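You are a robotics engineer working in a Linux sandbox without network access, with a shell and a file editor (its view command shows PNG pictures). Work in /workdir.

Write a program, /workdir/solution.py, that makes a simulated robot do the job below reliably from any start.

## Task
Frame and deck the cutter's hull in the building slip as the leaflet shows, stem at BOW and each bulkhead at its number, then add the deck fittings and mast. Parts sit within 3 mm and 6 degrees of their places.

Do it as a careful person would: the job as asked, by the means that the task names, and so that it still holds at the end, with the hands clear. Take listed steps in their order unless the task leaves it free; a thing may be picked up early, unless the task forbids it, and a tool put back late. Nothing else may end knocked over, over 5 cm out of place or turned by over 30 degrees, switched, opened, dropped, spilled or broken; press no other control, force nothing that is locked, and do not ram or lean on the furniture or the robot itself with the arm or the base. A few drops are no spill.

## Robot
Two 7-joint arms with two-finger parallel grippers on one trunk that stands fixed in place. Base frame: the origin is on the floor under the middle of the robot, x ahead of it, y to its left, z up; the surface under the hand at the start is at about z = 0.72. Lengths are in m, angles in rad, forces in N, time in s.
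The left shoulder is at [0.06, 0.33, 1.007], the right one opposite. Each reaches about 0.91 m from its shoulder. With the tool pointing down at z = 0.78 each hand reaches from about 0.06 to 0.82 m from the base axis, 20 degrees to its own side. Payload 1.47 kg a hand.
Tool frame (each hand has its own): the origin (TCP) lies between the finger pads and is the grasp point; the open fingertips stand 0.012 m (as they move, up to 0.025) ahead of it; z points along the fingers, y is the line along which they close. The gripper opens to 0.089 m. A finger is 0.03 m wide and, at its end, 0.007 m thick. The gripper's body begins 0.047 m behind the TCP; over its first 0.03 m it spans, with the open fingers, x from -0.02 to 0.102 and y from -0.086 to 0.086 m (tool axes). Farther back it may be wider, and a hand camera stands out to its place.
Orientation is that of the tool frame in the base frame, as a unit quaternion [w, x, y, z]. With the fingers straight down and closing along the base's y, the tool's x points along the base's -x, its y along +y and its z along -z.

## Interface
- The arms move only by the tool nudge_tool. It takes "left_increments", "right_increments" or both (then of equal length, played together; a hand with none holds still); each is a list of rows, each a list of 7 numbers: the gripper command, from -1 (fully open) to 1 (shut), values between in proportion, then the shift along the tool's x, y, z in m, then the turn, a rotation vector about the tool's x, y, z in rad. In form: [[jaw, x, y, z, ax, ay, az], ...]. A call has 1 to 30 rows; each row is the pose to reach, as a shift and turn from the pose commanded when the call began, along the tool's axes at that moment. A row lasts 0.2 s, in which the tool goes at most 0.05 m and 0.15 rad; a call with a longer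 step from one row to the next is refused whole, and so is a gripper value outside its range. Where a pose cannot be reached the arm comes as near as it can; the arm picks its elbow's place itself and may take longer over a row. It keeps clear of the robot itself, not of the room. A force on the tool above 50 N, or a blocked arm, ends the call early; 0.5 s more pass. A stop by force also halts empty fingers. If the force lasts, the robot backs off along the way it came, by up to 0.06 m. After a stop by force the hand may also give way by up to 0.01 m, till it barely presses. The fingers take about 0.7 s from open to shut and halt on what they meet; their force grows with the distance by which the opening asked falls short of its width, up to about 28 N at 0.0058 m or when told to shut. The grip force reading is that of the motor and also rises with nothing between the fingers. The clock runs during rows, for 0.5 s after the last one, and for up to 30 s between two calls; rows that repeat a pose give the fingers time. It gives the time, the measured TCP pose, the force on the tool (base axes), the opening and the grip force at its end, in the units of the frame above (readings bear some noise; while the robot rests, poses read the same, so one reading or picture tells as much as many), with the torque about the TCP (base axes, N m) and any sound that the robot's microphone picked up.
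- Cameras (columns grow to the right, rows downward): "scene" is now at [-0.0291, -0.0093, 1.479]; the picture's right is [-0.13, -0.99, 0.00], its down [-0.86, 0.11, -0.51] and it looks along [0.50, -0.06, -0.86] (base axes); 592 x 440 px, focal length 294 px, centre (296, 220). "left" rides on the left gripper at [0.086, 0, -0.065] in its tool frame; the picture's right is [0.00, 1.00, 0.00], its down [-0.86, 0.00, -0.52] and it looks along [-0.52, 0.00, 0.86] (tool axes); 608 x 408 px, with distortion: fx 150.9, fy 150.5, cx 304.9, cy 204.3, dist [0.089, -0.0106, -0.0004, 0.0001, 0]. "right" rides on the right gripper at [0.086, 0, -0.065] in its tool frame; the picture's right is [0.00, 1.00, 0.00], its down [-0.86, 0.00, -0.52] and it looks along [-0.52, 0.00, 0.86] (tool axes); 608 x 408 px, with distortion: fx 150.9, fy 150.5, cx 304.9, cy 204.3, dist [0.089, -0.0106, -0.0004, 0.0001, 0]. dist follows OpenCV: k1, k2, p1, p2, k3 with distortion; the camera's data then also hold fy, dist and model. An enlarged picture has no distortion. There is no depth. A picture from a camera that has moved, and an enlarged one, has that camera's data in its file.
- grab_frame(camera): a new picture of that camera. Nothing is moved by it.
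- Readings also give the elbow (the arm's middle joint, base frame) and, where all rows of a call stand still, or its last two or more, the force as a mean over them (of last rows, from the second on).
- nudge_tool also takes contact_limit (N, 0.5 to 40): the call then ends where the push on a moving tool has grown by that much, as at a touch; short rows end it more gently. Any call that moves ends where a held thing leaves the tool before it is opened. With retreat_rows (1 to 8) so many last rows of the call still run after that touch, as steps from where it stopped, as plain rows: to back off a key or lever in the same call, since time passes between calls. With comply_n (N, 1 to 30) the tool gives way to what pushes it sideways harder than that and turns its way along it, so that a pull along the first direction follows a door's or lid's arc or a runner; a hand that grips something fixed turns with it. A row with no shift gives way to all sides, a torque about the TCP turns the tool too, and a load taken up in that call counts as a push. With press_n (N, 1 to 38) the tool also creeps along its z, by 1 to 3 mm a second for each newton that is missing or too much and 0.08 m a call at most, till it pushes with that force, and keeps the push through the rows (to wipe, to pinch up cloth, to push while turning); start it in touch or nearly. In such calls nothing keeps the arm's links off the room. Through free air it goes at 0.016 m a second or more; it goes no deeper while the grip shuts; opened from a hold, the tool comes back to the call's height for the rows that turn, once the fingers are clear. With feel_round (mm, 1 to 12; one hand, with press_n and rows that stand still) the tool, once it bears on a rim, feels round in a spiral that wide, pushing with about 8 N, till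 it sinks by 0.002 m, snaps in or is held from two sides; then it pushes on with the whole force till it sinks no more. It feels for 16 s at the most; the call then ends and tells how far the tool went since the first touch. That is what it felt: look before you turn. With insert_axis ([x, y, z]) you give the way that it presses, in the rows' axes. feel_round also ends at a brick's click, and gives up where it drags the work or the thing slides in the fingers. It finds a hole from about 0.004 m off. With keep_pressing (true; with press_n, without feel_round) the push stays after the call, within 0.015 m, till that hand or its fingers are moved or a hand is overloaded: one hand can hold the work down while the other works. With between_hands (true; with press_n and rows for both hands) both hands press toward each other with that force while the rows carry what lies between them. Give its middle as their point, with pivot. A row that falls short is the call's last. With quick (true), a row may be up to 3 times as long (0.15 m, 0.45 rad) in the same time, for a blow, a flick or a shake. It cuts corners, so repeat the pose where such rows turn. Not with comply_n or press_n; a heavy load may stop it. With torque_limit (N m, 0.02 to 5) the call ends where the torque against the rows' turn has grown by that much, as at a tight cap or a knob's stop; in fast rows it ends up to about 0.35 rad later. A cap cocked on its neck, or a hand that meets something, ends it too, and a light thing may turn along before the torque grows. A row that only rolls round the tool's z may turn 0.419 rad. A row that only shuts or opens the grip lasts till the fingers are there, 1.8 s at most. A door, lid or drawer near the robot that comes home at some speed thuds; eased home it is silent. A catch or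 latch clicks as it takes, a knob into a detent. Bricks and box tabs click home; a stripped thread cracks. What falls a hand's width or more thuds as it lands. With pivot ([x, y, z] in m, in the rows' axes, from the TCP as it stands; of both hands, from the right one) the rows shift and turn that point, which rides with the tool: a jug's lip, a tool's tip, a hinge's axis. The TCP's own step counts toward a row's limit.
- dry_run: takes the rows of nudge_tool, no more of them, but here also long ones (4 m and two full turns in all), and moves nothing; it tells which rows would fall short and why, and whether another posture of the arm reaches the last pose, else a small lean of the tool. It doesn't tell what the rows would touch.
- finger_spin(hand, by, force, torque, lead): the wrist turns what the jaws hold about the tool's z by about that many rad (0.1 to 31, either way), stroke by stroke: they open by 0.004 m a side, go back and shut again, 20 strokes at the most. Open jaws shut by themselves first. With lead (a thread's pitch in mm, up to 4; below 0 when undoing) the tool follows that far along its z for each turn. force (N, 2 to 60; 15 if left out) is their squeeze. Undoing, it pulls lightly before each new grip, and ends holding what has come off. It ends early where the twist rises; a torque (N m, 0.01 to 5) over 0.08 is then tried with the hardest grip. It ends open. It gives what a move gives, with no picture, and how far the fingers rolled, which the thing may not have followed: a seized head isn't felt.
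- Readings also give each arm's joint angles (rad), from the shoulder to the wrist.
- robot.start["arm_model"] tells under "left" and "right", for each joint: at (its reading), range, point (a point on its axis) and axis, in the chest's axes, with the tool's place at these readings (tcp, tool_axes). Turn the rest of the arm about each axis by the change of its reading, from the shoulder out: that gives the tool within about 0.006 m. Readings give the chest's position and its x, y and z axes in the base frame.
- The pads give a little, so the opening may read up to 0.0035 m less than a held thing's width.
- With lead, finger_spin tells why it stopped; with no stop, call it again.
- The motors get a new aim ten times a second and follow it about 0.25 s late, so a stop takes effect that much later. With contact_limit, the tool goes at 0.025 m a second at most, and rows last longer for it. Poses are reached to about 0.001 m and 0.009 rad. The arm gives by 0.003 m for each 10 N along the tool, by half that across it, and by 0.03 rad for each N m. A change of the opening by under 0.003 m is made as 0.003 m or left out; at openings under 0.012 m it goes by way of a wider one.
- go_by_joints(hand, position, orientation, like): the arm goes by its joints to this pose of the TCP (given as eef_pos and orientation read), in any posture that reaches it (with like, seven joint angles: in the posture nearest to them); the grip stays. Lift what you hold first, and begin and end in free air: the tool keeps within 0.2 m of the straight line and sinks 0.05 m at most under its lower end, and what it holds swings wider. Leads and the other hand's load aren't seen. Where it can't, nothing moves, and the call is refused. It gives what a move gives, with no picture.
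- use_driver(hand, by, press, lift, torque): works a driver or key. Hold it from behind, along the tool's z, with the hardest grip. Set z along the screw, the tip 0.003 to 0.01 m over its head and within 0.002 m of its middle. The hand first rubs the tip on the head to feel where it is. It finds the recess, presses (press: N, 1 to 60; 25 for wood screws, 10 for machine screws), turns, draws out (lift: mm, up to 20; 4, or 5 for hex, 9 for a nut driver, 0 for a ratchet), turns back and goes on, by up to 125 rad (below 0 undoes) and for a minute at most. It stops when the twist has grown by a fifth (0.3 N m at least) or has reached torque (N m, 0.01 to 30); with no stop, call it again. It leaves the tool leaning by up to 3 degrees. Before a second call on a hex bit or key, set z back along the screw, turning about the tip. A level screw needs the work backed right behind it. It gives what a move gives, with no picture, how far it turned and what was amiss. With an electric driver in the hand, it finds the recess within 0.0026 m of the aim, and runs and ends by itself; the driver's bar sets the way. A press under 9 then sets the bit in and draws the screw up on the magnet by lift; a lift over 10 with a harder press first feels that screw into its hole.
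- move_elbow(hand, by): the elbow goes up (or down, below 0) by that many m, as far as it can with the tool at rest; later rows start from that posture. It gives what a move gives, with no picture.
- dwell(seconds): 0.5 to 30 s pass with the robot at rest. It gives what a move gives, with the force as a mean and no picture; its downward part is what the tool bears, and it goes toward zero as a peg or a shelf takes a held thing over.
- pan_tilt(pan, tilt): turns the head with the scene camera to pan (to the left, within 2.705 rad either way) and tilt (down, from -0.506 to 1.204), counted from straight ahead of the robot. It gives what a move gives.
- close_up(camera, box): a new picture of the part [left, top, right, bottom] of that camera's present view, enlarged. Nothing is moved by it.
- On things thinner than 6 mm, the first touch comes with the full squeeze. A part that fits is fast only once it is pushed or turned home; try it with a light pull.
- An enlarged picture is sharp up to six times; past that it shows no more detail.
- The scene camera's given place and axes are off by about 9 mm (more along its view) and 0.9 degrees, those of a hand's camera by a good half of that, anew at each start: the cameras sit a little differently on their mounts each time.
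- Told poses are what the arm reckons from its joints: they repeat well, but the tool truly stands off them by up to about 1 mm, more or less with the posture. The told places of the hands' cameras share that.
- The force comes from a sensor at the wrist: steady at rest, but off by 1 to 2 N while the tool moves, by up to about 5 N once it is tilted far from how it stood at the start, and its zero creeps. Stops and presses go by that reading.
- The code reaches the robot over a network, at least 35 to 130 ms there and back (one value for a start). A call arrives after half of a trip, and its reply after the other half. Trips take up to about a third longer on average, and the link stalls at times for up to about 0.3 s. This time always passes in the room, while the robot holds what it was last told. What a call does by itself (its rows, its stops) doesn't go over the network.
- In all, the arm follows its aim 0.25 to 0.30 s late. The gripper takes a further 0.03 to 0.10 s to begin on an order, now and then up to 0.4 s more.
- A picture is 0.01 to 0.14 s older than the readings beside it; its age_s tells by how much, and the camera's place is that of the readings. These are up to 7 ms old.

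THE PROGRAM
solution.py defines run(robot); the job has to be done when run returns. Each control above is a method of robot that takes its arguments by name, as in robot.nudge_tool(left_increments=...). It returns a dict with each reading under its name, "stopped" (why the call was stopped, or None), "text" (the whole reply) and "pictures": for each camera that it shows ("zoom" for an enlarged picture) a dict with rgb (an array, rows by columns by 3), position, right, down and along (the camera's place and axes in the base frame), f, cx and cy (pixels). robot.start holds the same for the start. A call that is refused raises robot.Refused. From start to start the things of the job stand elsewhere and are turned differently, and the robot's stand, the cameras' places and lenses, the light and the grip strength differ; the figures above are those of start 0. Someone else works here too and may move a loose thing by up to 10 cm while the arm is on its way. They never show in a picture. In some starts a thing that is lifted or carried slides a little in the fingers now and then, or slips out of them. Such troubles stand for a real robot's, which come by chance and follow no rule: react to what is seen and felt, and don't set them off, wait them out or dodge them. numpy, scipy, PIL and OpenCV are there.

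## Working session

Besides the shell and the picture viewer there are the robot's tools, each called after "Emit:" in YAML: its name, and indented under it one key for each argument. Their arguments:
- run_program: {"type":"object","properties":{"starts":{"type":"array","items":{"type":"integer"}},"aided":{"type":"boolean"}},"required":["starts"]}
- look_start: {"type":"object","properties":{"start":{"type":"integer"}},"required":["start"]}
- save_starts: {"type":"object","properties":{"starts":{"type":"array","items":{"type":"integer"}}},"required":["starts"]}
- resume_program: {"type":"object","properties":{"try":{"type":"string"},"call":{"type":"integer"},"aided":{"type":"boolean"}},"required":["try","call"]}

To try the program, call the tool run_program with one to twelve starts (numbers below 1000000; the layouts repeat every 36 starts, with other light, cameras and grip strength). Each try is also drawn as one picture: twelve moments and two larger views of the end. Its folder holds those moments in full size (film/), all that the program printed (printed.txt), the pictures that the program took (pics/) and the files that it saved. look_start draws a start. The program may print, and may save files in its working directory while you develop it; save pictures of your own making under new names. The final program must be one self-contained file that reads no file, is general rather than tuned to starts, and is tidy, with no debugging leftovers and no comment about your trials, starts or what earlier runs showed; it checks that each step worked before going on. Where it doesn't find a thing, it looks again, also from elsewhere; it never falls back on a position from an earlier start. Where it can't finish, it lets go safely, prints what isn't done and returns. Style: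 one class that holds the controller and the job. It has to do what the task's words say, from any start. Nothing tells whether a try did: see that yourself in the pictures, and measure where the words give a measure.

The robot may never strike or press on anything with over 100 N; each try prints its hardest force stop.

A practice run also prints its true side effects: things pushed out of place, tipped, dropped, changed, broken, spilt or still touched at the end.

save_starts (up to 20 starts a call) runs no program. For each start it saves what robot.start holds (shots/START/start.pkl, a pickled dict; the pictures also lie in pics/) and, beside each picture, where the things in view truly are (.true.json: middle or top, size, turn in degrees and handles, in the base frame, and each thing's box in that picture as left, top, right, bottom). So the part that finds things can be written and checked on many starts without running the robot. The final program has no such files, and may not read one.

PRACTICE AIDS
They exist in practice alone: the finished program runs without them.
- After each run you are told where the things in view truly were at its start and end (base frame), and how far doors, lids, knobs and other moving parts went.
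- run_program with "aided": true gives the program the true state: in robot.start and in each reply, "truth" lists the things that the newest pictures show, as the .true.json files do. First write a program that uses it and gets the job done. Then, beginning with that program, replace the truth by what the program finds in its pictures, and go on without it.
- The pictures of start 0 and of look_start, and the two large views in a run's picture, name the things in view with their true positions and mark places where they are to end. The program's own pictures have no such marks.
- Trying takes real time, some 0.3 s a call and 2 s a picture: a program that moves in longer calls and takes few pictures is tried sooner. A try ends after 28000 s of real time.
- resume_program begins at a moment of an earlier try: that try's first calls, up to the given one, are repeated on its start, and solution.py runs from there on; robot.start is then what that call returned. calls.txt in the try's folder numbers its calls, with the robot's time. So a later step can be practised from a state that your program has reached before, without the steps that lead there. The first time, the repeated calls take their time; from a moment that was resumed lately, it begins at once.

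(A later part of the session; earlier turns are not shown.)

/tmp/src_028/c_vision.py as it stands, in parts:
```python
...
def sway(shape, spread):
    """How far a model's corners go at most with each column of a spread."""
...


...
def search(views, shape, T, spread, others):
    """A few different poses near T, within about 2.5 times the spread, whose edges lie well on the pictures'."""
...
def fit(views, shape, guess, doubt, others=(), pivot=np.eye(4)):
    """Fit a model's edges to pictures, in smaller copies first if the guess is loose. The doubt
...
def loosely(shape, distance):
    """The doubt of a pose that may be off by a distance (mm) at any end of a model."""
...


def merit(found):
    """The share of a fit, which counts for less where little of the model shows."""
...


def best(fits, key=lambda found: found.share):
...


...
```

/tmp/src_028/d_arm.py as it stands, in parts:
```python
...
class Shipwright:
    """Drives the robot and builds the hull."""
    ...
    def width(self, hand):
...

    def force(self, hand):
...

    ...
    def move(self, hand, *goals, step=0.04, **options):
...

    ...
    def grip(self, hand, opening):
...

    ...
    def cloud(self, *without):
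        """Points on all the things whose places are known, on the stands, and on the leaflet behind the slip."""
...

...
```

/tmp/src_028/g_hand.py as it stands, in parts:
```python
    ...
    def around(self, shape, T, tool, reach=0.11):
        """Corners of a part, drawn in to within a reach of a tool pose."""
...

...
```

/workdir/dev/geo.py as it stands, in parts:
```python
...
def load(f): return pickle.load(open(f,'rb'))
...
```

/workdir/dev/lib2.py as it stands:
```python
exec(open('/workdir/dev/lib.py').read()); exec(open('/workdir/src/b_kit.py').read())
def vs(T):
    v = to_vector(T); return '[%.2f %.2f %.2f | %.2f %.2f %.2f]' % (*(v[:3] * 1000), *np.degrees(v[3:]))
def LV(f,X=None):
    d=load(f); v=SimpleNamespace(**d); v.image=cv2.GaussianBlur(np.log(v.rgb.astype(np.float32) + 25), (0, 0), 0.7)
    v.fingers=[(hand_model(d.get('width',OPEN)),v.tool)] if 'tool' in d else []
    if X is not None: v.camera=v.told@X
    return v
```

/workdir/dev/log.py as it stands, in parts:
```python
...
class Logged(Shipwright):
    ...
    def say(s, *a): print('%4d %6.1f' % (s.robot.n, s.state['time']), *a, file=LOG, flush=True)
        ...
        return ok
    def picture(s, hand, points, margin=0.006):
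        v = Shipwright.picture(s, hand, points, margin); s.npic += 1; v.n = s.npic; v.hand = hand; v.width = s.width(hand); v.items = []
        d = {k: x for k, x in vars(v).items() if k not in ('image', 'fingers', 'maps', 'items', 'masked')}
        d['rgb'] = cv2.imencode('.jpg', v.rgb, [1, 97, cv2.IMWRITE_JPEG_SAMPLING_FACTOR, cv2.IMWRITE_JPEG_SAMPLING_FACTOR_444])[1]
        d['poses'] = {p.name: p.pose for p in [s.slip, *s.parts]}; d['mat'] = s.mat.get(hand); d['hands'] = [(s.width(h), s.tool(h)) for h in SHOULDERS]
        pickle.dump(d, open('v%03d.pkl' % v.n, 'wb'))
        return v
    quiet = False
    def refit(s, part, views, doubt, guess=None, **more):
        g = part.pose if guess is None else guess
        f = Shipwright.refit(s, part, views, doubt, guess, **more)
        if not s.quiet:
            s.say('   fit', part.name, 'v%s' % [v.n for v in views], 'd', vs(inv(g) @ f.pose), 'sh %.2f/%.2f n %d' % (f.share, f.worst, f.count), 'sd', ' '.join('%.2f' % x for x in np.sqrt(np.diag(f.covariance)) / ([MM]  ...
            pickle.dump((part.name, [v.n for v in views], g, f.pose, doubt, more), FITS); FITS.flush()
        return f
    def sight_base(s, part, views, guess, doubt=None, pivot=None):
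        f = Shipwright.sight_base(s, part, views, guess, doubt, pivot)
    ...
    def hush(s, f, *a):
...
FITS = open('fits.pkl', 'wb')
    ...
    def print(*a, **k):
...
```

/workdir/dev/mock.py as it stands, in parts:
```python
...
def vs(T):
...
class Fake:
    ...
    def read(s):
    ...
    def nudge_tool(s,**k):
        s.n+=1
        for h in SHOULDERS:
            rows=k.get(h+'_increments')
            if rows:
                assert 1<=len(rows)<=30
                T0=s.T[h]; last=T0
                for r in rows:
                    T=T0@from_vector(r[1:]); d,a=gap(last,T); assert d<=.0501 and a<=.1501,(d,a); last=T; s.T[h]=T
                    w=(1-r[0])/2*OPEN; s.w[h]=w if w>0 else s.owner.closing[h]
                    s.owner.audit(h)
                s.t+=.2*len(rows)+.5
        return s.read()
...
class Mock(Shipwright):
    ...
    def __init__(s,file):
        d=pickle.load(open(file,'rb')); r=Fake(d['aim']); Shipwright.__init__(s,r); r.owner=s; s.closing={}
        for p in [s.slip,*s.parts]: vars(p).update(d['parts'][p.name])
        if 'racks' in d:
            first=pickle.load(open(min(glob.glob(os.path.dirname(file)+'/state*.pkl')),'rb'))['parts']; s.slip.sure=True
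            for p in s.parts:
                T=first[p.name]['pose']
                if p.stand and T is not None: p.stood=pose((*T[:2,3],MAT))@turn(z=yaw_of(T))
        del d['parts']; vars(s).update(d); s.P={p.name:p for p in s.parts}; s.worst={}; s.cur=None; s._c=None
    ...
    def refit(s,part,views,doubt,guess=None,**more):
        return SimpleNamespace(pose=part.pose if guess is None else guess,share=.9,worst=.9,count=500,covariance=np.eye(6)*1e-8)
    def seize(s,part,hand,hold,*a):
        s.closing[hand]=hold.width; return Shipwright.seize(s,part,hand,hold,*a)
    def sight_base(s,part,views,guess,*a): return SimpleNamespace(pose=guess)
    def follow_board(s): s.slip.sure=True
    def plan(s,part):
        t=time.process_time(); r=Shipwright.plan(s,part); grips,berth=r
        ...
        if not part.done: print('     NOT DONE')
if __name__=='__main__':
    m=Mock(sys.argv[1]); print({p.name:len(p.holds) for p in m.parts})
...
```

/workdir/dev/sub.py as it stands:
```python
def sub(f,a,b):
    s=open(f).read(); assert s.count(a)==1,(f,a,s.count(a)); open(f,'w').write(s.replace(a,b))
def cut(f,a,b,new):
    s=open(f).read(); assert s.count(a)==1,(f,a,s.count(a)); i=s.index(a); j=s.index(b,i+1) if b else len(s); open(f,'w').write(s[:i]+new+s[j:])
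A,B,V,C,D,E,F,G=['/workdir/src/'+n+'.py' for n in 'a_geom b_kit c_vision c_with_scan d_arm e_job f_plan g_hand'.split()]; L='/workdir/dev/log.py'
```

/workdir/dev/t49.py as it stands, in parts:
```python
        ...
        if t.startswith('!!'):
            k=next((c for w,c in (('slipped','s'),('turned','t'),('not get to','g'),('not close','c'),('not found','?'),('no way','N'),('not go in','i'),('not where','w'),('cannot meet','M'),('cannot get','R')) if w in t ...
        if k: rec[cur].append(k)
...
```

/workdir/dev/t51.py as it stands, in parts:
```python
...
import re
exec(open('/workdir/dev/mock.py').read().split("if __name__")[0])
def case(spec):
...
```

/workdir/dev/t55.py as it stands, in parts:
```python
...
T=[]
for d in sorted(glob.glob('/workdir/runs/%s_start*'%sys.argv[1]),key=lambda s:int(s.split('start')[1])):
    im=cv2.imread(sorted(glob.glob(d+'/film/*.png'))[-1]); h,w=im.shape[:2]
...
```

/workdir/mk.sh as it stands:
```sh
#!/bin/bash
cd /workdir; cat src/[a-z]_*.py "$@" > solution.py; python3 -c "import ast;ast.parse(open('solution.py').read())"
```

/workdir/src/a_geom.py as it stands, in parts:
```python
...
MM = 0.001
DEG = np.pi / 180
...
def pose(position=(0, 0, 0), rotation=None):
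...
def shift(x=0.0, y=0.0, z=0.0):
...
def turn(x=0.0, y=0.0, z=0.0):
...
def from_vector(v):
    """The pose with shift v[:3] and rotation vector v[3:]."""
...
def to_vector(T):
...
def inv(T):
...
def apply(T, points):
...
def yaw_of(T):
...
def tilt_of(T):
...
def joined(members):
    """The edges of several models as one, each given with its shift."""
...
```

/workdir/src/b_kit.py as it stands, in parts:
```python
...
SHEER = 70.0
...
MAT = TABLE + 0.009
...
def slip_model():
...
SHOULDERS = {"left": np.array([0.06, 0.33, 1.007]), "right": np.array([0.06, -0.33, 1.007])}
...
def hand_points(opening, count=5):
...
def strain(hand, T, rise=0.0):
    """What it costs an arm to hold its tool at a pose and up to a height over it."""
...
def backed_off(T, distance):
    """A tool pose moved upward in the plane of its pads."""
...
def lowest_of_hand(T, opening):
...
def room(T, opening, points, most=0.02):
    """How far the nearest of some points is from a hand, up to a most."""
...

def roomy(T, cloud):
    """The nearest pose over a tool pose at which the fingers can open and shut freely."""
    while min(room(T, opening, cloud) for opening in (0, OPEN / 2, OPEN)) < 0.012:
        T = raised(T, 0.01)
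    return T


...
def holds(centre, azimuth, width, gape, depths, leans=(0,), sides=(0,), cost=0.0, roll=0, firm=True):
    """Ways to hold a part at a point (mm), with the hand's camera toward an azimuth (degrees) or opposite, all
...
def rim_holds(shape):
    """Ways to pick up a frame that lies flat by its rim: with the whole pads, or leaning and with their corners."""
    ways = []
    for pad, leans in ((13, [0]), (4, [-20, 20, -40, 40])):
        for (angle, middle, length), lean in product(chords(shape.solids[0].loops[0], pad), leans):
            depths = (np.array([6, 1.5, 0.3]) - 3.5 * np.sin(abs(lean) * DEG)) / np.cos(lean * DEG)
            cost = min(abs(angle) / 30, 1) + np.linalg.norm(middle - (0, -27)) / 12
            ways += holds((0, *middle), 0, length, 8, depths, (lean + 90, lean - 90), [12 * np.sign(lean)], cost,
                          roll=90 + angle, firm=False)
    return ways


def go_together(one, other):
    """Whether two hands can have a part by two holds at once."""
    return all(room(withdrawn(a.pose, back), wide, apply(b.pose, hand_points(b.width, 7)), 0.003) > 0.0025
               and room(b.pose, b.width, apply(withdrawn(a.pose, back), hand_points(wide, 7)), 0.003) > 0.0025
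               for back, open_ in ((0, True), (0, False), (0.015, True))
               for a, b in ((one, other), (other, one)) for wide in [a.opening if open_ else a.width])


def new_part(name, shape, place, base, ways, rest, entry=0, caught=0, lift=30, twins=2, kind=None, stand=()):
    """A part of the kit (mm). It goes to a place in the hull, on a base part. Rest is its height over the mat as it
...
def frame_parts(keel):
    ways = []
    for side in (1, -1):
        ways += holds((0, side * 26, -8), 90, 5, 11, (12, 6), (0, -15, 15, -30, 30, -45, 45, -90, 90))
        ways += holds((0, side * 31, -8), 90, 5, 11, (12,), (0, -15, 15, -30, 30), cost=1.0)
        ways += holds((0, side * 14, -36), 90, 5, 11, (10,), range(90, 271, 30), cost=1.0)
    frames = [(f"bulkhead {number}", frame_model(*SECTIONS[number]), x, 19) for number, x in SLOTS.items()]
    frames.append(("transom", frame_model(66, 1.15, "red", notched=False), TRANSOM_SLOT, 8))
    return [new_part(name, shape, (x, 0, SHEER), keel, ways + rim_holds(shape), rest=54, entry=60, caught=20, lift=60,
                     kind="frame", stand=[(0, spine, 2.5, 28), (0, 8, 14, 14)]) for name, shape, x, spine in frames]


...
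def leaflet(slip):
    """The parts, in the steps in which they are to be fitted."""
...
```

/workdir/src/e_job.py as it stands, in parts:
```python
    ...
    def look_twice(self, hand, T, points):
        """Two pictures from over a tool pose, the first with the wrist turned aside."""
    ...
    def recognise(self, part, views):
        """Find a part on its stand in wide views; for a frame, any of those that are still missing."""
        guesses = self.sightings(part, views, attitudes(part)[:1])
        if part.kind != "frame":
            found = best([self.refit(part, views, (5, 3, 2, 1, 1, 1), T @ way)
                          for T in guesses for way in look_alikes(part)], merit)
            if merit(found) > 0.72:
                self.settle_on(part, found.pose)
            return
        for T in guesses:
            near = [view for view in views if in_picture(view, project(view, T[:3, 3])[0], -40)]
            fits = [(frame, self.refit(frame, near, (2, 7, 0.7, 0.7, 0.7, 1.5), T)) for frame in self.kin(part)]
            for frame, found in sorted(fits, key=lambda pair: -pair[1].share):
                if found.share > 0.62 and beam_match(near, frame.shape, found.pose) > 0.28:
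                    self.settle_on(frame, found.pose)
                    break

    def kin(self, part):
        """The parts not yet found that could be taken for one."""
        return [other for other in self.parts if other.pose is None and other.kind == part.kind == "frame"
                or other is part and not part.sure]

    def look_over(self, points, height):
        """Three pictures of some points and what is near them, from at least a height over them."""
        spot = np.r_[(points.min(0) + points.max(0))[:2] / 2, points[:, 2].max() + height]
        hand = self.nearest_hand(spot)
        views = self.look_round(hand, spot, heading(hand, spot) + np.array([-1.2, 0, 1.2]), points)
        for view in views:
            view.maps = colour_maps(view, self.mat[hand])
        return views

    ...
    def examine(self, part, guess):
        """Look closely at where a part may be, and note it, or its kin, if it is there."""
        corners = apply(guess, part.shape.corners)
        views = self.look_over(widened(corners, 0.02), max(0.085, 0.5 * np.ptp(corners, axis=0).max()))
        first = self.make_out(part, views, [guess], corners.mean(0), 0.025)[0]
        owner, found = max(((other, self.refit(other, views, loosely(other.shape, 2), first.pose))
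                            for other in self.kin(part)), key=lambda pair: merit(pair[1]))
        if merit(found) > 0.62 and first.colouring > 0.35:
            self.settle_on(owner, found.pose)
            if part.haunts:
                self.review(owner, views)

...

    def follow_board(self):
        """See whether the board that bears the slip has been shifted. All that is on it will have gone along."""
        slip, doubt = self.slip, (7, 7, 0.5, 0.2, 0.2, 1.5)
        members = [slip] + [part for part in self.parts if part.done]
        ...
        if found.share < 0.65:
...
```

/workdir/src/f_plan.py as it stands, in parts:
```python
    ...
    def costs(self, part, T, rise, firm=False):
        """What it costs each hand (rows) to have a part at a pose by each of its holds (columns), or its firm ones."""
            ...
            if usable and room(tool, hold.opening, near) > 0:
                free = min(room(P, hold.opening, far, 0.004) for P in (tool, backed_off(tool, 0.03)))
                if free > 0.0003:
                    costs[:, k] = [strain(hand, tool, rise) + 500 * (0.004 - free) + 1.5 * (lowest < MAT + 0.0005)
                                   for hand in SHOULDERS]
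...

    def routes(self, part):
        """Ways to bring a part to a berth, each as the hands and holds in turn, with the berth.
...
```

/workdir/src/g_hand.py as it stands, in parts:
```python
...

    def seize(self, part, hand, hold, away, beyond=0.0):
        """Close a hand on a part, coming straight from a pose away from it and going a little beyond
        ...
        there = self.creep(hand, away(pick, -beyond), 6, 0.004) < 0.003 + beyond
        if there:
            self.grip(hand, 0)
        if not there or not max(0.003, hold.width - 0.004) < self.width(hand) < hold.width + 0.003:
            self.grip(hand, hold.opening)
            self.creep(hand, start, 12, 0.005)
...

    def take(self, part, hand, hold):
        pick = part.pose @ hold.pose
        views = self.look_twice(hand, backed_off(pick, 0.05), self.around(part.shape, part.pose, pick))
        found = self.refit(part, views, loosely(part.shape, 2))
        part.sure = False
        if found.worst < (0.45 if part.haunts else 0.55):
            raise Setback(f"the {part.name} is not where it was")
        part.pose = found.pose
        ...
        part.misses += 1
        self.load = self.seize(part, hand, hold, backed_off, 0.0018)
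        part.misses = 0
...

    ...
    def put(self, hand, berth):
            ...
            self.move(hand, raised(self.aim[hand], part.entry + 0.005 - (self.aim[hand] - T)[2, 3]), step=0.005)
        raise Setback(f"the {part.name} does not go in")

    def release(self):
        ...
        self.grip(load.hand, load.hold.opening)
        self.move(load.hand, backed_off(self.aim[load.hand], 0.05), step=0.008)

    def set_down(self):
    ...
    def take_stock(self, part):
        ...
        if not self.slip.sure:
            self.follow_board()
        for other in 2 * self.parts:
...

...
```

View /workdir/pics/m.png

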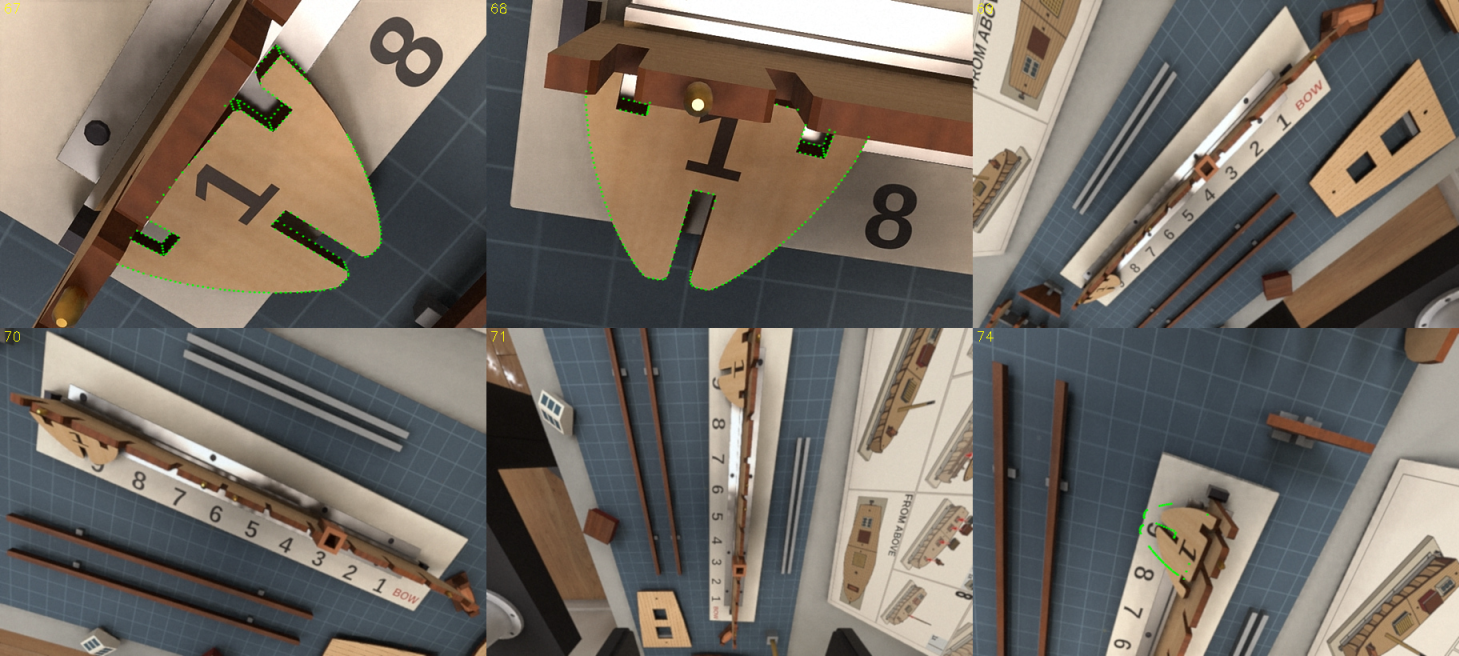

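```bash
cd /workdir && awk '/===== bulkhead 4/{f=1} /LOST/{f=0} f' runs/029_start33/log.txt | grep -v -E "make_out|cannot reach" | sed 's/ sd .*//; s/\(===== [a-z]* [0-9]\).*/\1/; s/stopped in row.*F \[/F [/' | cut -c1-175 | head -48
```

```text
 491  986.3 ===== bulkhead 4
 493  986.3 PLAN bulkhead 4 right [-0.00 -31.00 4.63 | 127.28 127.28 0.00] leans 0 0 cpu 0.9
 500  998.6    fit bulkhead 4 v[102, 103] d [0.16 0.02 0.54 | -0.44 -0.16 0.05] sh 0.90/0.91 n 482
 503 1004.8    creep left 0.78 F [0.2 0.  1.4] w 15.5
 504 1006.0    seized bulkhead 4 right w 4.8 F [ 0.4 -0.2  3.8]
 505 1009.2    creep left 0.38 F [0.3 0.1 1.1] w 4.8
 506 1011.4 DROP bulkhead 4 1/18 [-305.17 5.73 172.63 | 0.55 -0.09 82.76]
 507 1013.4 !! Setback: the bulkhead 4 slipped from the fingers.
 507 1013.4 ===== bulkhead 4
 519 1031.5 BOARD [0.00 0.00 0.00 | 0.00 0.00 0.00] v106 cpu 3
 546 1089.9    fit bulkhead 4 v[110, 111, 112] d [0.00 0.01 0.00 | -0.01 -0.00 0.02] sh 0.93/0.91 n 786
 546 1089.9 found bulkhead 4 [422.04 194.77 780.45 | 0.46 -41.63 -0.10]
 546 1089.9 REVIEW unsure []
 550 1114.4 PLAN bulkhead 4 left [28.22 44.40 -5.90 | 124.46 -24.04 -58.04] right [-0.00 -26.00 4.63 | 127.28 127.28 0.00] leans 32 0 cpu 2.5
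 560 1128.5    fit bulkhead 4 v[113, 114] d [-0.13 0.03 0.03 | -0.07 0.14 0.31] sh 0.91/0.90 n 489
 563 1135.0    creep left 0.19 F [-0.3 -0.1 -0.2] w 43.7
 566 1141.0    creep left 0.52 F [-1.   0.1  0. ] w 44.3
 566 1141.0 !! Setback: the fingers did not close on the bulkhead 4.
 566 1141.0 ===== bulkhead 4
 582 1162.3 BOARD [0.00 0.00 0.00 | 0.00 0.00 0.00] v117 cpu 2
 607 1219.2    fit bulkhead 4 v[121, 122, 123] d [0.00 -0.00 0.00 | 0.00 0.00 -0.00] sh 0.91/0.87 n 930
 607 1219.2 found bulkhead 4 [422.03 194.42 780.58 | 0.46 -40.68 -0.09]
 607 1219.2 REVIEW unsure []
 612 1244.4 PLAN bulkhead 4 left [27.02 43.68 -6.61 | 124.46 -24.04 -58.04] right [-0.00 -26.00 10.63 | 127.28 127.28 0.00] leans 32 0 cpu 2.2
 620 1256.4    fit bulkhead 4 v[124, 125] d [-0.49 -0.18 0.02 | -0.10 -0.06 0.42] sh 0.88/0.87 n 485
 624 1264.0    creep left 0.61 F [-1.   0.3 -0.2] w 44.1
 625 1265.8    STOP left F [ 0.1 -0.5  1.8] w 0.0
 627 1269.8    creep left 0.61 F [-0.6  0.  -0.3] w 44.1
 627 1269.8 !! Setback: the fingers did not close on the bulkhead 4.
 627 1269.8 ===== bulkhead 4
 642 1290.3 BOARD [0.00 0.00 0.00 | 0.00 0.00 0.00] v128 cpu 2
 662 1339.8    fit bulkhead 4 v[132, 133, 134] d [-0.00 -0.00 -0.00 | 0.00 -0.01 -0.00] sh 0.91/0.87 n 932
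 662 1339.8 found bulkhead 4 [421.99 194.77 780.36 | 0.37 -41.50 -0.05]
 662 1339.8 REVIEW unsure []
 666 1361.5 PLAN bulkhead 4 left [26.57 36.53 -13.76 | 114.33 -33.16 -80.06] right [-0.00 -34.27 4.20 | -119.27 -119.27 -15.70] leans 36 15 cpu 2.4
 672 1371.8    fit bulkhead 4 v[135, 136] d [0.36 0.03 0.06 | 0.02 0.15 0.49] sh 0.92/0.91 n 408
 677 1379.8    creep left 0.23 F [-0.2  0.   0.7] w 44.1
 680 1386.2    creep left 0.52 F [-0.6 -0.1 -0.2] w 44.1
 680 1386.2 !! Setback: the fingers did not close on the bulkhead 4.
 680 1386.2 ===== bulkhead 4
 693 1404.7 BOARD [0.00 0.00 0.00 | 0.00 0.00 0.00] v139 cpu 2
 717 1458.6    fit bulkhead 4 v[143, 144, 145] d [0.00 0.00 0.00 | -0.01 -0.00 0.01] sh 0.90/0.86 n 984
 717 1458.6 found bulkhead 4 [421.95 196.17 780.55 | -2.05 -40.62 0.55]
 717 1458.6 REVIEW unsure []
 722 1500.1    STOP left F [ 1.  -0.6  0.5] w 0.0
 722 1500.1    creep left 3.41 F [ 1.  -0.6  0.5] w 0.0
 724 1504.7    creep left 0.84 F [-0.4 -0.6 -0.1] w 0.0
 725 1507.5 DRAG bulkhead 4 [14.7413 58.0695  0.067 ] lean 0 cpu 17
```

```bash
cd /workdir && python3 dev/show.py 029_start33 3 110 111 112 113 114 124 | tail -1; python3 -c "
import cv2;i=cv2.imread('/workdir/pics/m.png');cv2.imwrite('/workdir/pics/m.png',cv2.resize(i,None,fx=.8,fy=.8,interpolation=cv2.INTER_AREA))"; for s in 1:4 13:3 10:4 10:7; do echo $s; grep -E "found bulkhead ${s#*:} |PLAN bulkhead ${s#*:} " runs/029_start${s%:*}/log.txt | cut -c1-160 | sed -n 3,7p; done
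```

```text
1:4
 601 1274.7 found bulkhead 4 [489.16 145.16 781.36 | -0.12 40.28 -0.00]
 607 1299.5 PLAN bulkhead 4 left [-22.74 -13.92 -19.40 | 20.10 107.13 28.70] right [-0.00 -31.00 4.63 | 127.28 127.28 0.00] leans 34 0 cpu 2.7
 658 1409.5 found bulkhead 4 [503.13 169.67 781.57 | 0.86 40.27 -0.67]
 662 1429.3 PLAN bulkhead 4 left [-21.54 -13.71 -19.78 | 20.10 107.13 28.70] right [-0.00 -26.00 4.63 | 127.28 127.28 0.00] leans 34 0 cpu 3.0
 711 1539.6 found bulkhead 4 [514.02 178.71 781.53 | 2.38 40.41 -0.82]
13:3
 463  934.2 found bulkhead 3 [319.02 245.30 782.36 | -0.18 41.00 0.01]
 469  959.0 PLAN bulkhead 3 left [-25.71 -20.63 -22.37 | -97.44 34.87 -45.44] right [-0.00 31.00 4.63 | 127.28 127.28 0.00] leans 51 0 cpu 2.0
 519 1062.9 found bulkhead 3 [319.78 243.82 782.78 | 2.52 40.76 0.70]
 532 1087.2 PLAN bulkhead 3 left [-28.55 -42.47 -3.56 | -124.46 24.04 -58.04] right [-0.00 26.00 4.63 | 127.28 127.28 0.00] leans 35 0 cpu 1.9
 579 1185.9 found bulkhead 3 [319.65 244.42 782.33 | 2.36 40.64 0.66]
10:4
 512 1063.7 found bulkhead 4 [477.12 180.94 752.76 | -100.34 -1.26 -108.75]
 516 1087.8 PLAN bulkhead 4 left [16.26 -29.61 -27.05 | -46.72 -80.93 46.72] right [-0.00 31.00 4.63 | 127.28 127.28 0.00] leans 22 0 cpu 1.6
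 568 1192.1 found bulkhead 4 [483.03 179.65 753.42 | -84.49 -19.82 -100.86]
 574 1220.3 PLAN bulkhead 4 left [20.53 -21.00 -26.67 | -69.28 -69.28 69.28] right [-0.00 26.00 4.63 | 127.28 127.28 0.00] leans 23 0 cpu 2.4
 626 1321.9 found bulkhead 4 [480.98 175.99 750.24 | -89.33 -20.63 -101.92]
10:7
 884 1898.7 found bulkhead 7 [456.02 199.36 795.46 | -0.08 0.07 7.91]
 969 2046.8 PLAN bulkhead 7 left [-0.00 26.00 4.63 | 127.28 127.28 0.00] leans 0 0 cpu 0.6
1026 2154.9 found bulkhead 7 [453.81 175.67 752.35 | -12.02 83.67 34.59]
1032 2179.0 PLAN bulkhead 7 left [-15.92 -7.00 -27.00 | -69.28 69.28 -69.28] right [-0.00 29.27 4.20 | 119.27 119.27 -15.70] leans 15 15 cpu 4.0
1084 2279.5 found bulkhead 7 [416.07 126.56 732.04 | -23.24 87.53 22.83]
```

View /workdir/pics/m.png

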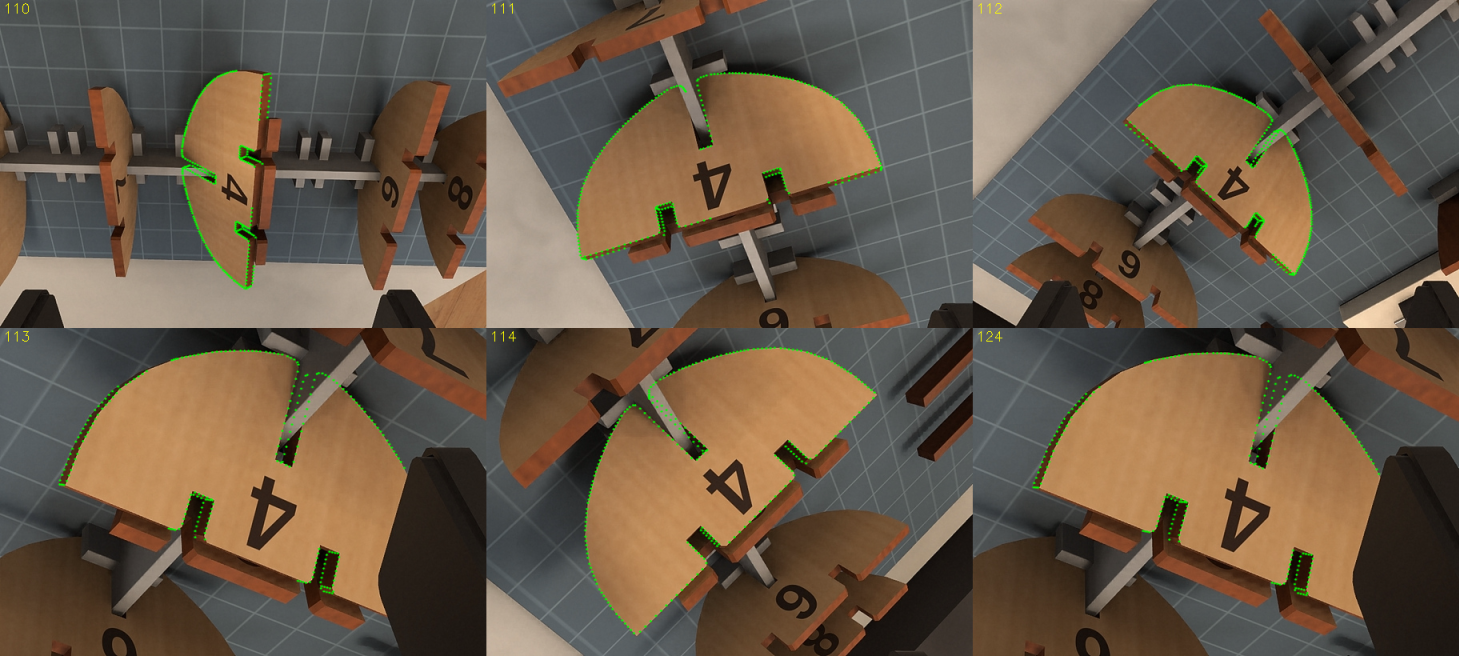

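```bash
cd /workdir && cat > dev/t56.py <<'EOF'
# t56.py RUN : outcome of first holds of frames that were not face holds
exec(open('/workdir/dev/mock.py').read().split("if __name__")[0])
import re
SL=new_part("slip", slip_model(), (0, 0, 0), None, [], rest=16); P={p.name:p for p in sum(leaflet(SL),[])}
rows=[]
for d in sorted(glob.glob('/workdir/runs/%s_start*'%sys.argv[1])):
    L=open(d+'/log.txt').read().split('\n'); last={}
    for i,l in enumerate(L):
        m=re.search(r'found (bulkhead \d|transom) \[(.*?)\]',l)
        if m: v=np.array(m[2].replace('|','').split(),float); last[m[1]]=from_vector(np.r_[v[:3]*MM,v[3:]*DEG])
        m=re.search(r'PLAN (bulkhead \d|transom) \w+ \[(.*?)\].*leans (\d+)',l)
        if m and 'NOPLAN' not in l:
            v=np.array(m[2].replace('|','').split(),float); T=from_vector(np.r_[v[:3]*MM,v[3:]*DEG]); p=P[m[1]]
            h=min(p.holds,key=lambda h:np.abs(h.pose-T).max())
            if h.width<.006: continue
            rest=[]
            for k in L[i+1:]:
                if '=====' in k: break
                rest.append(k)
            t='\n'.join(rest); out='ok' if ' MEET' in t and not re.search('!!',t.split('MEET')[0]) else next((c for w,c in (('slipped','s'),('turned','t'),('not get to','g'),('not close','c'),('not where','w')) if w in t),'?')
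            if out=='ok' and '!!' in t: out+='+'+next((c for w,c in (('slipped','s'),('turned','t'),('not get to','g'),('not close','c'),('not go in','i')) if w in t),'?')
            lean=np.degrees(np.arccos(abs(T[0,2]))); ang=np.degrees(np.arctan2(abs(T[1,1]),abs(T[2,1])))
            low=(hand_points(h.width,2)[:8]@T[0,:3]+T[0,3])*np.sign(T[0,2]); w=re.search(r'seized.* w ([\d.]+)',t)
            rows.append((round(lean),round(ang),'%s %s w %.0f got %s deep %.1f cost %.1f tilt %.0f z %.0f  %s'%(d[-7:],m[1][-1],h.width*1e3,w and w[1],low.max()*1e3+2.5,h.cost,np.degrees(tilt_of(last[m[1]])),last[m[1]][2,3]*1e3,out)))
for r in sorted(rows): print(*r)
EOF
OMP_NUM_THREADS=1 python3 dev/t56.py 029
```

```text
0 0 _start2 8 w 54 got 54.0 deep 4.0 cost 1.0 tilt 90 z 732  s
0 0 _start6 m w 54 got 54.1 deep 4.0 cost 1.0 tilt 93 z 740  ok
0 0 start10 4 w 53 got 54.0 deep 2.8 cost 2.6 tilt 74 z 750  s
0 0 start10 4 w 53 got 54.0 deep 4.0 cost 2.2 tilt 73 z 753  s
0 0 start10 7 w 54 got 54.7 deep 8.5 cost 0.6 tilt 83 z 752  t
0 0 start10 9 w 54 got 54.0 deep 4.0 cost 1.0 tilt 92 z 758  ok
0 0 start14 7 w 54 got 53.9 deep 4.0 cost 1.0 tilt 90 z 731  ok
0 0 start16 7 w 54 got 54.1 deep 2.8 cost 2.0 tilt 89 z 753  ok
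0 0 start34 4 w 44 got 42.6 deep 4.0 cost 3.9 tilt 76 z 749  ok
0 15 _start1 3 w 58 got 58.0 deep 2.8 cost 1.4 tilt 90 z 750  ok
0 15 start10 4 w 61 got None deep 4.0 cost 2.6 tilt 77 z 750  c
0 15 start10 7 w 58 got None deep 4.0 cost 1.0 tilt 90 z 732  g
0 15 start10 7 w 58 got None deep 4.0 cost 1.0 tilt 90 z 732  g
0 15 start10 7 w 61 got None deep 4.0 cost 1.4 tilt 90 z 732  g
0 15 start10 9 w 61 got None deep 4.0 cost 1.4 tilt 90 z 758  c
0 15 start10 m w 59 got None deep 4.0 cost 1.0 tilt 103 z 736  c
0 15 start11 5 w 55 got 55.6 deep 2.8 cost 2.6 tilt 90 z 731  ok
0 15 start13 9 w 58 got 57.9 deep 4.0 cost 1.0 tilt 87 z 750  ok
0 15 start14 m w 59 got None deep 4.0 cost 1.0 tilt 90 z 732  c
0 15 start16 7 w 61 got None deep 4.0 cost 2.6 tilt 89 z 749  c
0 30 start10 4 w 72 got None deep 4.0 cost 3.9 tilt 81 z 753  c
0 30 start10 8 w 71 got 73.3 deep 8.5 cost 2.2 tilt 92 z 735  ok
0 30 start16 7 w 59 got 58.8 deep 4.0 cost 2.2 tilt 94 z 750  s
0 45 _start7 5 w 76 got 75.2 deep 2.8 cost 5.0 tilt 90 z 757  ok
0 45 start14 m w 67 got 67.2 deep 4.0 cost 2.2 tilt 90 z 732  ok
0 45 start33 3 w 62 got 61.9 deep 4.0 cost 2.8 tilt 90 z 731  ok
0 45 start33 8 w 77 got 76.4 deep 8.5 cost 2.0 tilt 96 z 740  ok
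0 75 start11 1 w 62 got 61.6 deep 4.0 cost 3.5 tilt 90 z 732  ok
0 75 start16 1 w 57 got 54.4 deep 2.8 cost 2.2 tilt 71 z 761  s
20 0 start16 7 w 52 got None deep 8.5 cost 2.4 tilt 93 z 748  c
20 15 start11 5 w 56 got None deep 4.0 cost 2.2 tilt 90 z 731  c
20 30 start16 7 w 59 got None deep 4.0 cost 2.8 tilt 94 z 750  g
20 30 start33 8 w 58 got None deep 4.0 cost 2.9 tilt 80 z 752  c
20 45 _start2 3 w 61 got 61.6 deep 2.8 cost 3.9 tilt 108 z 730  ok
20 45 _start2 8 w 56 got 56.4 deep 4.0 cost 3.5 tilt 79 z 742  ok
20 45 _start4 3 w 61 got 61.6 deep 2.8 cost 3.9 tilt 41 z 781  ok
20 45 start10 4 w 65 got 65.0 deep 4.0 cost 3.5 tilt 77 z 748  t
20 45 start10 m w 66 got 66.9 deep 4.0 cost 3.5 tilt 101 z 723  ok+s
20 45 start33 4 w 36 got None deep 4.0 cost 6.1 tilt 42 z 780  c
20 45 start34 1 w 51 got None deep 4.0 cost 3.5 tilt 67 z 755  c
20 60 _start1 4 w 68 got None deep 2.8 cost 4.7 tilt 40 z 781  c
20 60 _start1 4 w 68 got None deep 2.8 cost 4.7 tilt 40 z 782  c
20 60 _start1 4 w 68 got None deep 4.0 cost 4.3 tilt 40 z 782  c
20 60 _start2 3 w 63 got None deep 2.8 cost 4.6 tilt 108 z 729  c
20 60 _start2 8 w 55 got None deep 4.0 cost 4.1 tilt 74 z 749  c
20 60 start34 1 w 61 got 62.3 deep 4.0 cost 3.7 tilt 70 z 752  ok
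40 15 start13 3 w 41 got None deep 4.0 cost 4.5 tilt 40 z 782  c
40 15 start13 3 w 50 got 47.2 deep 2.8 cost 3.8 tilt 41 z 782  t
40 15 start13 3 w 50 got None deep 4.0 cost 3.4 tilt 41 z 782  c
40 30 _start7 4 w 39 got 41.2 deep 8.5 cost 5.4 tilt 35 z 786  ok
40 45 _start1 4 w 36 got None deep 2.8 cost 6.5 tilt 41 z 781  c
40 45 start10 m w 66 got None deep 4.0 cost 3.5 tilt 113 z 732  c
40 45 start13 3 w 30 got None deep 2.8 cost 6.4 tilt 41 z 783  c
40 45 start33 4 w 36 got None deep 2.8 cost 6.5 tilt 41 z 780  c
40 45 start33 4 w 36 got None deep 2.8 cost 6.5 tilt 42 z 780  c
40 45 start33 4 w 36 got None deep 4.0 cost 6.1 tilt 41 z 781  c
40 45 start34 4 w 65 got 63.1 deep 4.0 cost 3.5 tilt 114 z 732  s
40 90 _start4 1 w 58 got 55.9 deep 8.5 cost 3.1 tilt 40 z 781  s
40 90 _start4 1 w 58 got None deep 2.8 cost 3.9 tilt 13 z 782  c
40 90 _start4 1 w 62 got 62.1 deep 8.5 cost 4.3 tilt 0 z 796  ok
```

```bash
cd /workdir && cat > /tmp/ed4.py <<'EOF'
exec(open('/workdir/dev/sub.py').read())
sub(B,'''def go_together(''','''def wing_holds(shape):
    """Ways to pick up a frame by its faces from any side, with only an edge of the pads on it."""
    outline, ways = shape.solids[0].loops[0], []
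    for roll, side, bite in product(range(0, 360, 15), (1, -1), (7, 13)):
        outward = side * turn(x=roll * DEG)[1:3, 1]
        middle = outline[np.argmax(outline @ outward)] + (15.5 - bite) * outward
        ways += holds((0, *middle), 90, 5, 9, (12, 3), cost=3.5 - bite / 10, roll=roll, firm=False)
    return ways


def go_together(''')
sub(B,'''    return [new_part(name, shape, (x, 0, SHEER), keel, ways + rim_holds(shape), rest=54, entry=60, caught=20, lift=60,
                     kind="frame", stand=[(0, spine, 2.5, 28), (0, 8, 14, 14)]) for name, shape, x, spine in frames]''',
'''    return [new_part(name, shape, (x, 0, SHEER), keel, ways + wing_holds(shape) + rim_holds(shape), rest=54, entry=60,
                     caught=20, lift=60, kind="frame", stand=[(0, spine, 2.5, 28), (0, 8, 14, 14)])
            for name, shape, x, spine in frames]''')
sub(B,'''            cost = min(abs(angle) / 30, 1) + np.linalg.norm(middle - (0, -27)) / 12
''','''            cost = 1 + min(abs(angle) / 30, 1) + abs(lean) / 40 + np.linalg.norm(middle - (0, -27)) / 12
''')
sub(B,'''def roomy(''','''def way_in(T, opening, points):
    """How a hand gets to a pose among some points, from above or else along its fingers, and its room on the way."""
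    for away in (backed_off, withdrawn):
        free = min(room(away(T, back), opening, points, 0.004) for back in (0, 0.015, 0.03))
        if free > 0.0003:
            return away, free
    return backed_off, 0


def roomy(''')
sub(F,'''                free = min(room(P, hold.opening, far, 0.004) for P in (tool, backed_off(tool, 0.03)))
                if free > 0.0003:
''','''                away, free = way_in(tool, hold.opening, far)
                if free and (away is backed_off or not firm):
''')
sub(G,'''        views = self.look_twice(hand, backed_off(pick, 0.05), self.around(part.shape, part.pose, pick))
''','''        away = way_in(pick, hold.opening, self.cloud(part))[0]
        views = self.look_twice(hand, away(pick, 0.05), self.around(part.shape, part.pose, pick))
''')
sub(G,"self.seize(part, hand, hold, backed_off, 0.0018)","self.seize(part, hand, hold, away, 0.0018)")
sub(G,'''        self.move(load.hand, backed_off(self.aim[load.hand], 0.05), step=0.008)
''','''        away = way_in(self.aim[load.hand], load.hold.opening, self.cloud(load.part))[0]
        self.move(load.hand, away(self.aim[load.hand], 0.05), step=0.008)
''')
sub(G,'''        if there:
            self.grip(hand, 0)
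        if not there or not max(0.003, hold.width - 0.004) < self.width(hand) < hold.width + 0.003:
''','''        if not there or not self.close_on(hand, hold.width):
''')
sub(G,'''    def seize(self''','''    def close_on(self, hand, width):
        """Shut the fingers on something of a width, but not far past it if they miss. Tells whether they have it."""
        for opening in (width - 0.007, 0) if width > 0.02 else (0,):
            self.grip(hand, opening)
            if not max(0.003, width - 0.004) < self.width(hand) < width + 0.003:
                return False
        return True

    def seize(self''')
sub(G,"self.follow_board()","self.follow_slip()")
cut(E,'''    def follow_board(self):''',None,'''    def follow_slip(self):
        """See whether the slip has been shifted, and if so, whether the mat and all that is on it have gone along."""
        slip, doubt = self.slip, (7, 7, 0.5, 0.2, 0.2, 1.5)
        members = [slip] + [part for part in self.parts if part.done]
        shape = joined([(member.shape, member.place[:3, 3]) for member in members])
        views = self.look_over(apply(slip.pose, shape.corners), 0.2)
        found = fit(views, shape, slip.pose, doubt)
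        if found.share < 0.65:
            found = best([fit(views, shape, shift(x, y) @ slip.pose, doubt)
                          for x, y in product(np.arange(-0.075, 0.08, 0.025), repeat=2)])
        motion = pose((*found.pose[:2, 3], slip.pose[2, 3])) @ turn(z=yaw_of(found.pose)) @ inv(slip.pose)
        if found.share > 0.65 and sway(shape, to_vector(inv(slip.pose) @ motion @ slip.pose)[:, None]) > 0.002:
            for member in members:
                member.pose = motion @ member.pose
            stayed, went = (sum(merit(self.refit(part, views, loosely(part.shape, 0.7), way @ part.pose))
                                for part in self.parts if part.sure and not part.done) for way in (np.eye(4), motion))
            for part in self.parts if went > stayed else []:
                part.stood = None if part.stood is None else motion @ part.stood
                if part.pose is not None and not part.done:
                    part.pose = motion @ part.pose
        slip.sure = True
''')
cut(E,'''    def kin(self, part):''','''    def look_over(''','''    def kin(self, part):
        """The parts not yet fitted that could be taken for one."""
        return [other for other in self.parts if other is part or other.kind == part.kind == "frame" and not other.done]

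''')
sub(E,'''            fits = [(frame, self.refit(frame, near, (2, 7, 0.7, 0.7, 0.7, 1.5), T)) for frame in self.kin(part)]
''','''            fits = [(frame, self.refit(frame, near, (2, 7, 0.7, 0.7, 0.7, 1.5), T))
                    for frame in self.kin(part) if not frame.sure]
''')
sub(E,"for other in self.kin(part)), key=lambda pair: merit(pair[1]))","for other in self.kin(part)), key=lambda pair: merit(pair[1]) - 0.06 * pair[0].sure)")
sub(L,"""    def follow_board(s):
        T = s.slip.pose; t = time.process_time(); Shipwright.follow_board(s); s.say('BOARD', vs(inv(T) @ s.slip.pose), 'v%d' % s.npic,""","""    def follow_slip(s):
        T = s.slip.pose; t = time.process_time(); S = s.parts[0].stood; s.hush(Shipwright.follow_slip); s.say('BOARD', vs(inv(T) @ s.slip.pose), 'mat too' * (S is not s.parts[0].stood), 'v%d' % s.npic,""")
sub(L,"    def seize(s,","""    def close_on(s, hand, width):
        r = Shipwright.close_on(s, hand, width); r or s.say('   missed', 'want %.1f got %.1f' % (width * 1000, s.width(hand) * 1000), 'F', s.force(hand)); return r
    def seize(s,""")
sub(L,"[[v.n for v in views], g, f.pose, doubt, more), FITS); FITS.flush()" if False else "    quiet = False\n","    quiet = False\n")
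M='/workdir/dev/mock.py'
sub(M,"def follow_board(s)","def follow_slip(s)")
sub(M,"s.w[h]=w if w>0 else s.owner.closing[h]","s.w[h]=max(w,s.owner.closing.get(h,0)) if w>0 and abs(w+.007-s.owner.closing.get(h,0))<1e-5 else w if w>0 else s.owner.closing[h]")
EOF
python3 /tmp/ed4.py && ./mk.sh && python3 dev/lint.py
cat > dev/t57.py <<'EOF'
# t57.py run_start:part:k ... : best routes for the k-th 'found' pose of a part
exec(open('/workdir/dev/mock.py').read().split("if __name__")[0])
import re
def case(spec):
    run,name,k=spec.split(':'); d='/workdir/runs/'+run; name=name.replace('b','bulkhead ') if re.fullmatch(r'b\d',name) else name
    l=[l for l in open(d+'/log.txt') if ' found '+name in l][int(k)]; n=int(l.split()[0])
    s=Mock(max(x for x in glob.glob(d+'/state*.pkl') if int(x[-8:-4])<=n)); p=[q for q in s.parts if q.name.startswith(name)][0]
    v=np.array(re.search(r'\[(.*?)\]',l)[1].replace('|','').split(),float); p.pose=from_vector(np.r_[v[:3]*MM,v[3:]*DEG]); p.sure=True; p.haunts=[p.pose]
    return s,p
if __name__=='__main__':
  for spec in sys.argv[1:]:
    s,p=case(spec); t=time.time(); c=s.costs(p,p.pose,p.lift); print('==',spec,vs(p.pose),'holds',len(p.holds),'usable',(c.min(0)<30).sum(),'face',sum(h.width<.006 and x<30 for h,x in zip(p.holds,c.min(0))),'%.1fs'%(time.time()-t))
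    for grips,_ in islice(s.routes(p),2):
        h=grips[0][1]; T=p.pose@h.pose; a,f=way_in(T,h.opening,s.cloud(p)); print('   ',len(grips),grips[0][0],vs(h.pose),'w %.0f cost %.1f lean %.0f'%(h.width*1e3,h.cost,180-np.degrees(tilt_of(T))),a.__name__,'%.1f'%(f*1e3))
EOF
export OMP_NUM_THREADS=1; python3 dev/t57.py 029_start33:b4:1 029_start1:b4:1 029_start13:b3:1 & python3 dev/t57.py 029_start4:b3:1 029_start7:b4:1 029_start4:b1:1 029_start1:aft:1 > /tmp/o2; wait; cat /tmp/o2
```

```text
unused globals []
unused methods []
unknown self attrs []
long lines []
== 029_start33:b4:1 [422 195 780 | 0 -42 -0] holds 2022 usable 57 face 33 4.9s
    2 left [-0 61 -20 | 101 101 -42] w 5 cost 2.6 lean 58 withdrawn 4.0
    2 left [-0 61 -20 | 101 101 -42] w 5 cost 2.6 lean 58 withdrawn 4.0
== 029_start1:b4:1 [489 145 781 | -0 40 0] holds 2022 usable 75 face 16 5.5s
    2 left [-0 63 -20 | 110 110 -30] w 5 cost 2.8 lean 49 withdrawn 4.0
    2 left [-0 63 -20 | 110 110 -30] w 5 cost 2.8 lean 49 withdrawn 4.0
== 029_start13:b3:1 [319 245 782 | -0 41 0] holds 1730 usable 101 face 12 2.3s
    2 left [0 -57 -20 | -110 110 30] w 5 cost 2.8 lean 49 withdrawn 3.9
    2 left [0 59 -25 | 101 -101 42] w 5 cost 3.2 lean 58 withdrawn 4.0
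== 029_start4:b3:1 [370 245 781 | -0 41 -0] holds 1730 usable 97 face 11 2.0s
    2 left [0 -57 -20 | -110 110 30] w 5 cost 2.8 lean 49 withdrawn 4.0
    2 left [0 -57 -20 | -110 110 30] w 5 cost 2.8 lean 49 withdrawn 4.0
== 029_start7:b4:1 [471 295 786 | 0 -35 1] holds 2022 usable 75 face 53 4.8s
    2 left [-0 61 -20 | 101 101 -42] w 5 cost 2.6 lean 55 withdrawn 4.0
    2 left [-0 61 -20 | 101 101 -42] w 5 cost 2.6 lean 55 withdrawn 4.0
== 029_start4:b1:1 [471 245 781 | 0 40 0] holds 2304 usable 42 face 0 2.0s
    3 right [-25 -0 -11 | -163 -0 -76] w 58 cost 5.5 lean 10 backed_off 4.0
    3 right [-25 -0 -11 | -163 -0 -76] w 58 cost 5.5 lean 10 backed_off 4.0
== 029_start1:aft:1 [388 -214 745 | 5 -7 -83] holds 8 usable 0 face 0 0.1s
```

```bash
cd /workdir && cat > /tmp/q.py <<'EOF'
exec(open('/workdir/dev/t57.py').read().split("if __name__=='__main__':\n  for spec")[0])
for k in (1,3):
  s,p=case('029_start1:aft:%d'%k); T=p.pose; print(vs(T), vs(inv(s.slip.pose)@T))
  for h in p.holds:
    tool=T@h.pose
    if tool[2,2]<-.45:
        things=[(o.name,apply(o.pose,o.shape.skin[::3])) for o in [s.slip,*s.parts] if o is not p and o.pose is not None]+[('stand '+o.name,apply(o.stood,b)) for o in s.parts if o.stood is not None for b in o.stand]
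        r=min((min(room(backed_off(tool,b),h.opening,x,.02) for b in (0,.03)),n) for n,x in things)
        print('  ',vs(h.pose),'low %.1f'%((lowest_of_hand(tool,h.opening)-MAT)*1e3),'%.1f %s'%(r[0]*1e3,r[1]),[round(strain(k,tool,p.lift),1) for k in SHOULDERS])
EOF
OMP_NUM_THREADS=1 python3 /tmp/q.py; grep -E "aft deck" runs/029_start1/log.txt | grep -E "DRAG|found|DROP" | cut -c1-130; grep -E "make_out aft" runs/029_start1/log.txt | sed -n 2p | cut -c1-60
```

```text
[388 -214 745 | 5 -7 -83] [59 -78 0 | 8 -1 8]
   [30 33 20 | 180 0 0] low 14.1 -8.5 bulkhead 3 [0.2, 0.3]
   [30 33 20 | 0 180 0] low 14.1 -8.5 bulkhead 3 [2.0, 0.3]
   [30 -33 20 | 180 0 0] low 5.4 -7.5 bulkhead 3 [0.2, 0.4]
   [30 -33 20 | 0 180 0] low 5.4 -7.5 bulkhead 3 [inf, 0.3]
[388 -205 746 | 6 -7 -85] [50 -78 1 | 8 -0 6]
   [30 33 20 | 180 0 0] low 14.6 -8.2 keel [0.2, 0.4]
   [30 33 20 | 0 180 0] low 14.6 -8.2 keel [1.7, 0.3]
   [30 -33 20 | 180 0 0] low 5.5 -6.8 bulkhead 3 [0.2, 0.4]
   [30 -33 20 | 0 180 0] low 5.5 -6.8 bulkhead 3 [inf, 0.3]
  96  149.7 found aft deck [307.19 -403.18 748.18 | -0.61 -0.03 -89.90]
1510 3131.7 DROP aft deck 7/13 [-1.28 -51.33 119.53 | 0.17 -0.08 6.56]
1541 3199.6 found aft deck [387.80 -213.82 745.34 | 5.28 -6.54 -82.99]
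1549 3243.6 DRAG aft deck [-68.4275 121.4331  -0.3145] lean 15 cpu 4
1578 3301.3 found aft deck [387.45 -209.93 745.74 | 5.64 -6.59 -84.74]
1587 3335.9 DRAG aft deck [-11.5985 -12.4477   0.09  ] lean 15 cpu 4
1621 3399.0 found aft deck [388.23 -205.23 745.98 | 5.84 -6.54 -85.24]
1628 3430.8 DRAG aft deck [  2.4388 -16.9357   1.7618] lean 15 cpu 3
1661 3492.3 found aft deck [389.98 -222.44 746.33 | 5.87 -6.70 -85.27]
1670 3527.5 DRAG aft deck [ 9.9504 27.3497  3.051 ] lean 0 cpu 4
1700 3586.5 found aft deck [398.68 -196.20 747.19 | 5.97 -6.50 -87.37]
1708 3625.8 DRAG aft deck [-65.  112.    0.4] lean 0 cpu 5
1541 3199.6 make_out aft deck v[306, 307, 308] [388.46 -213.
```

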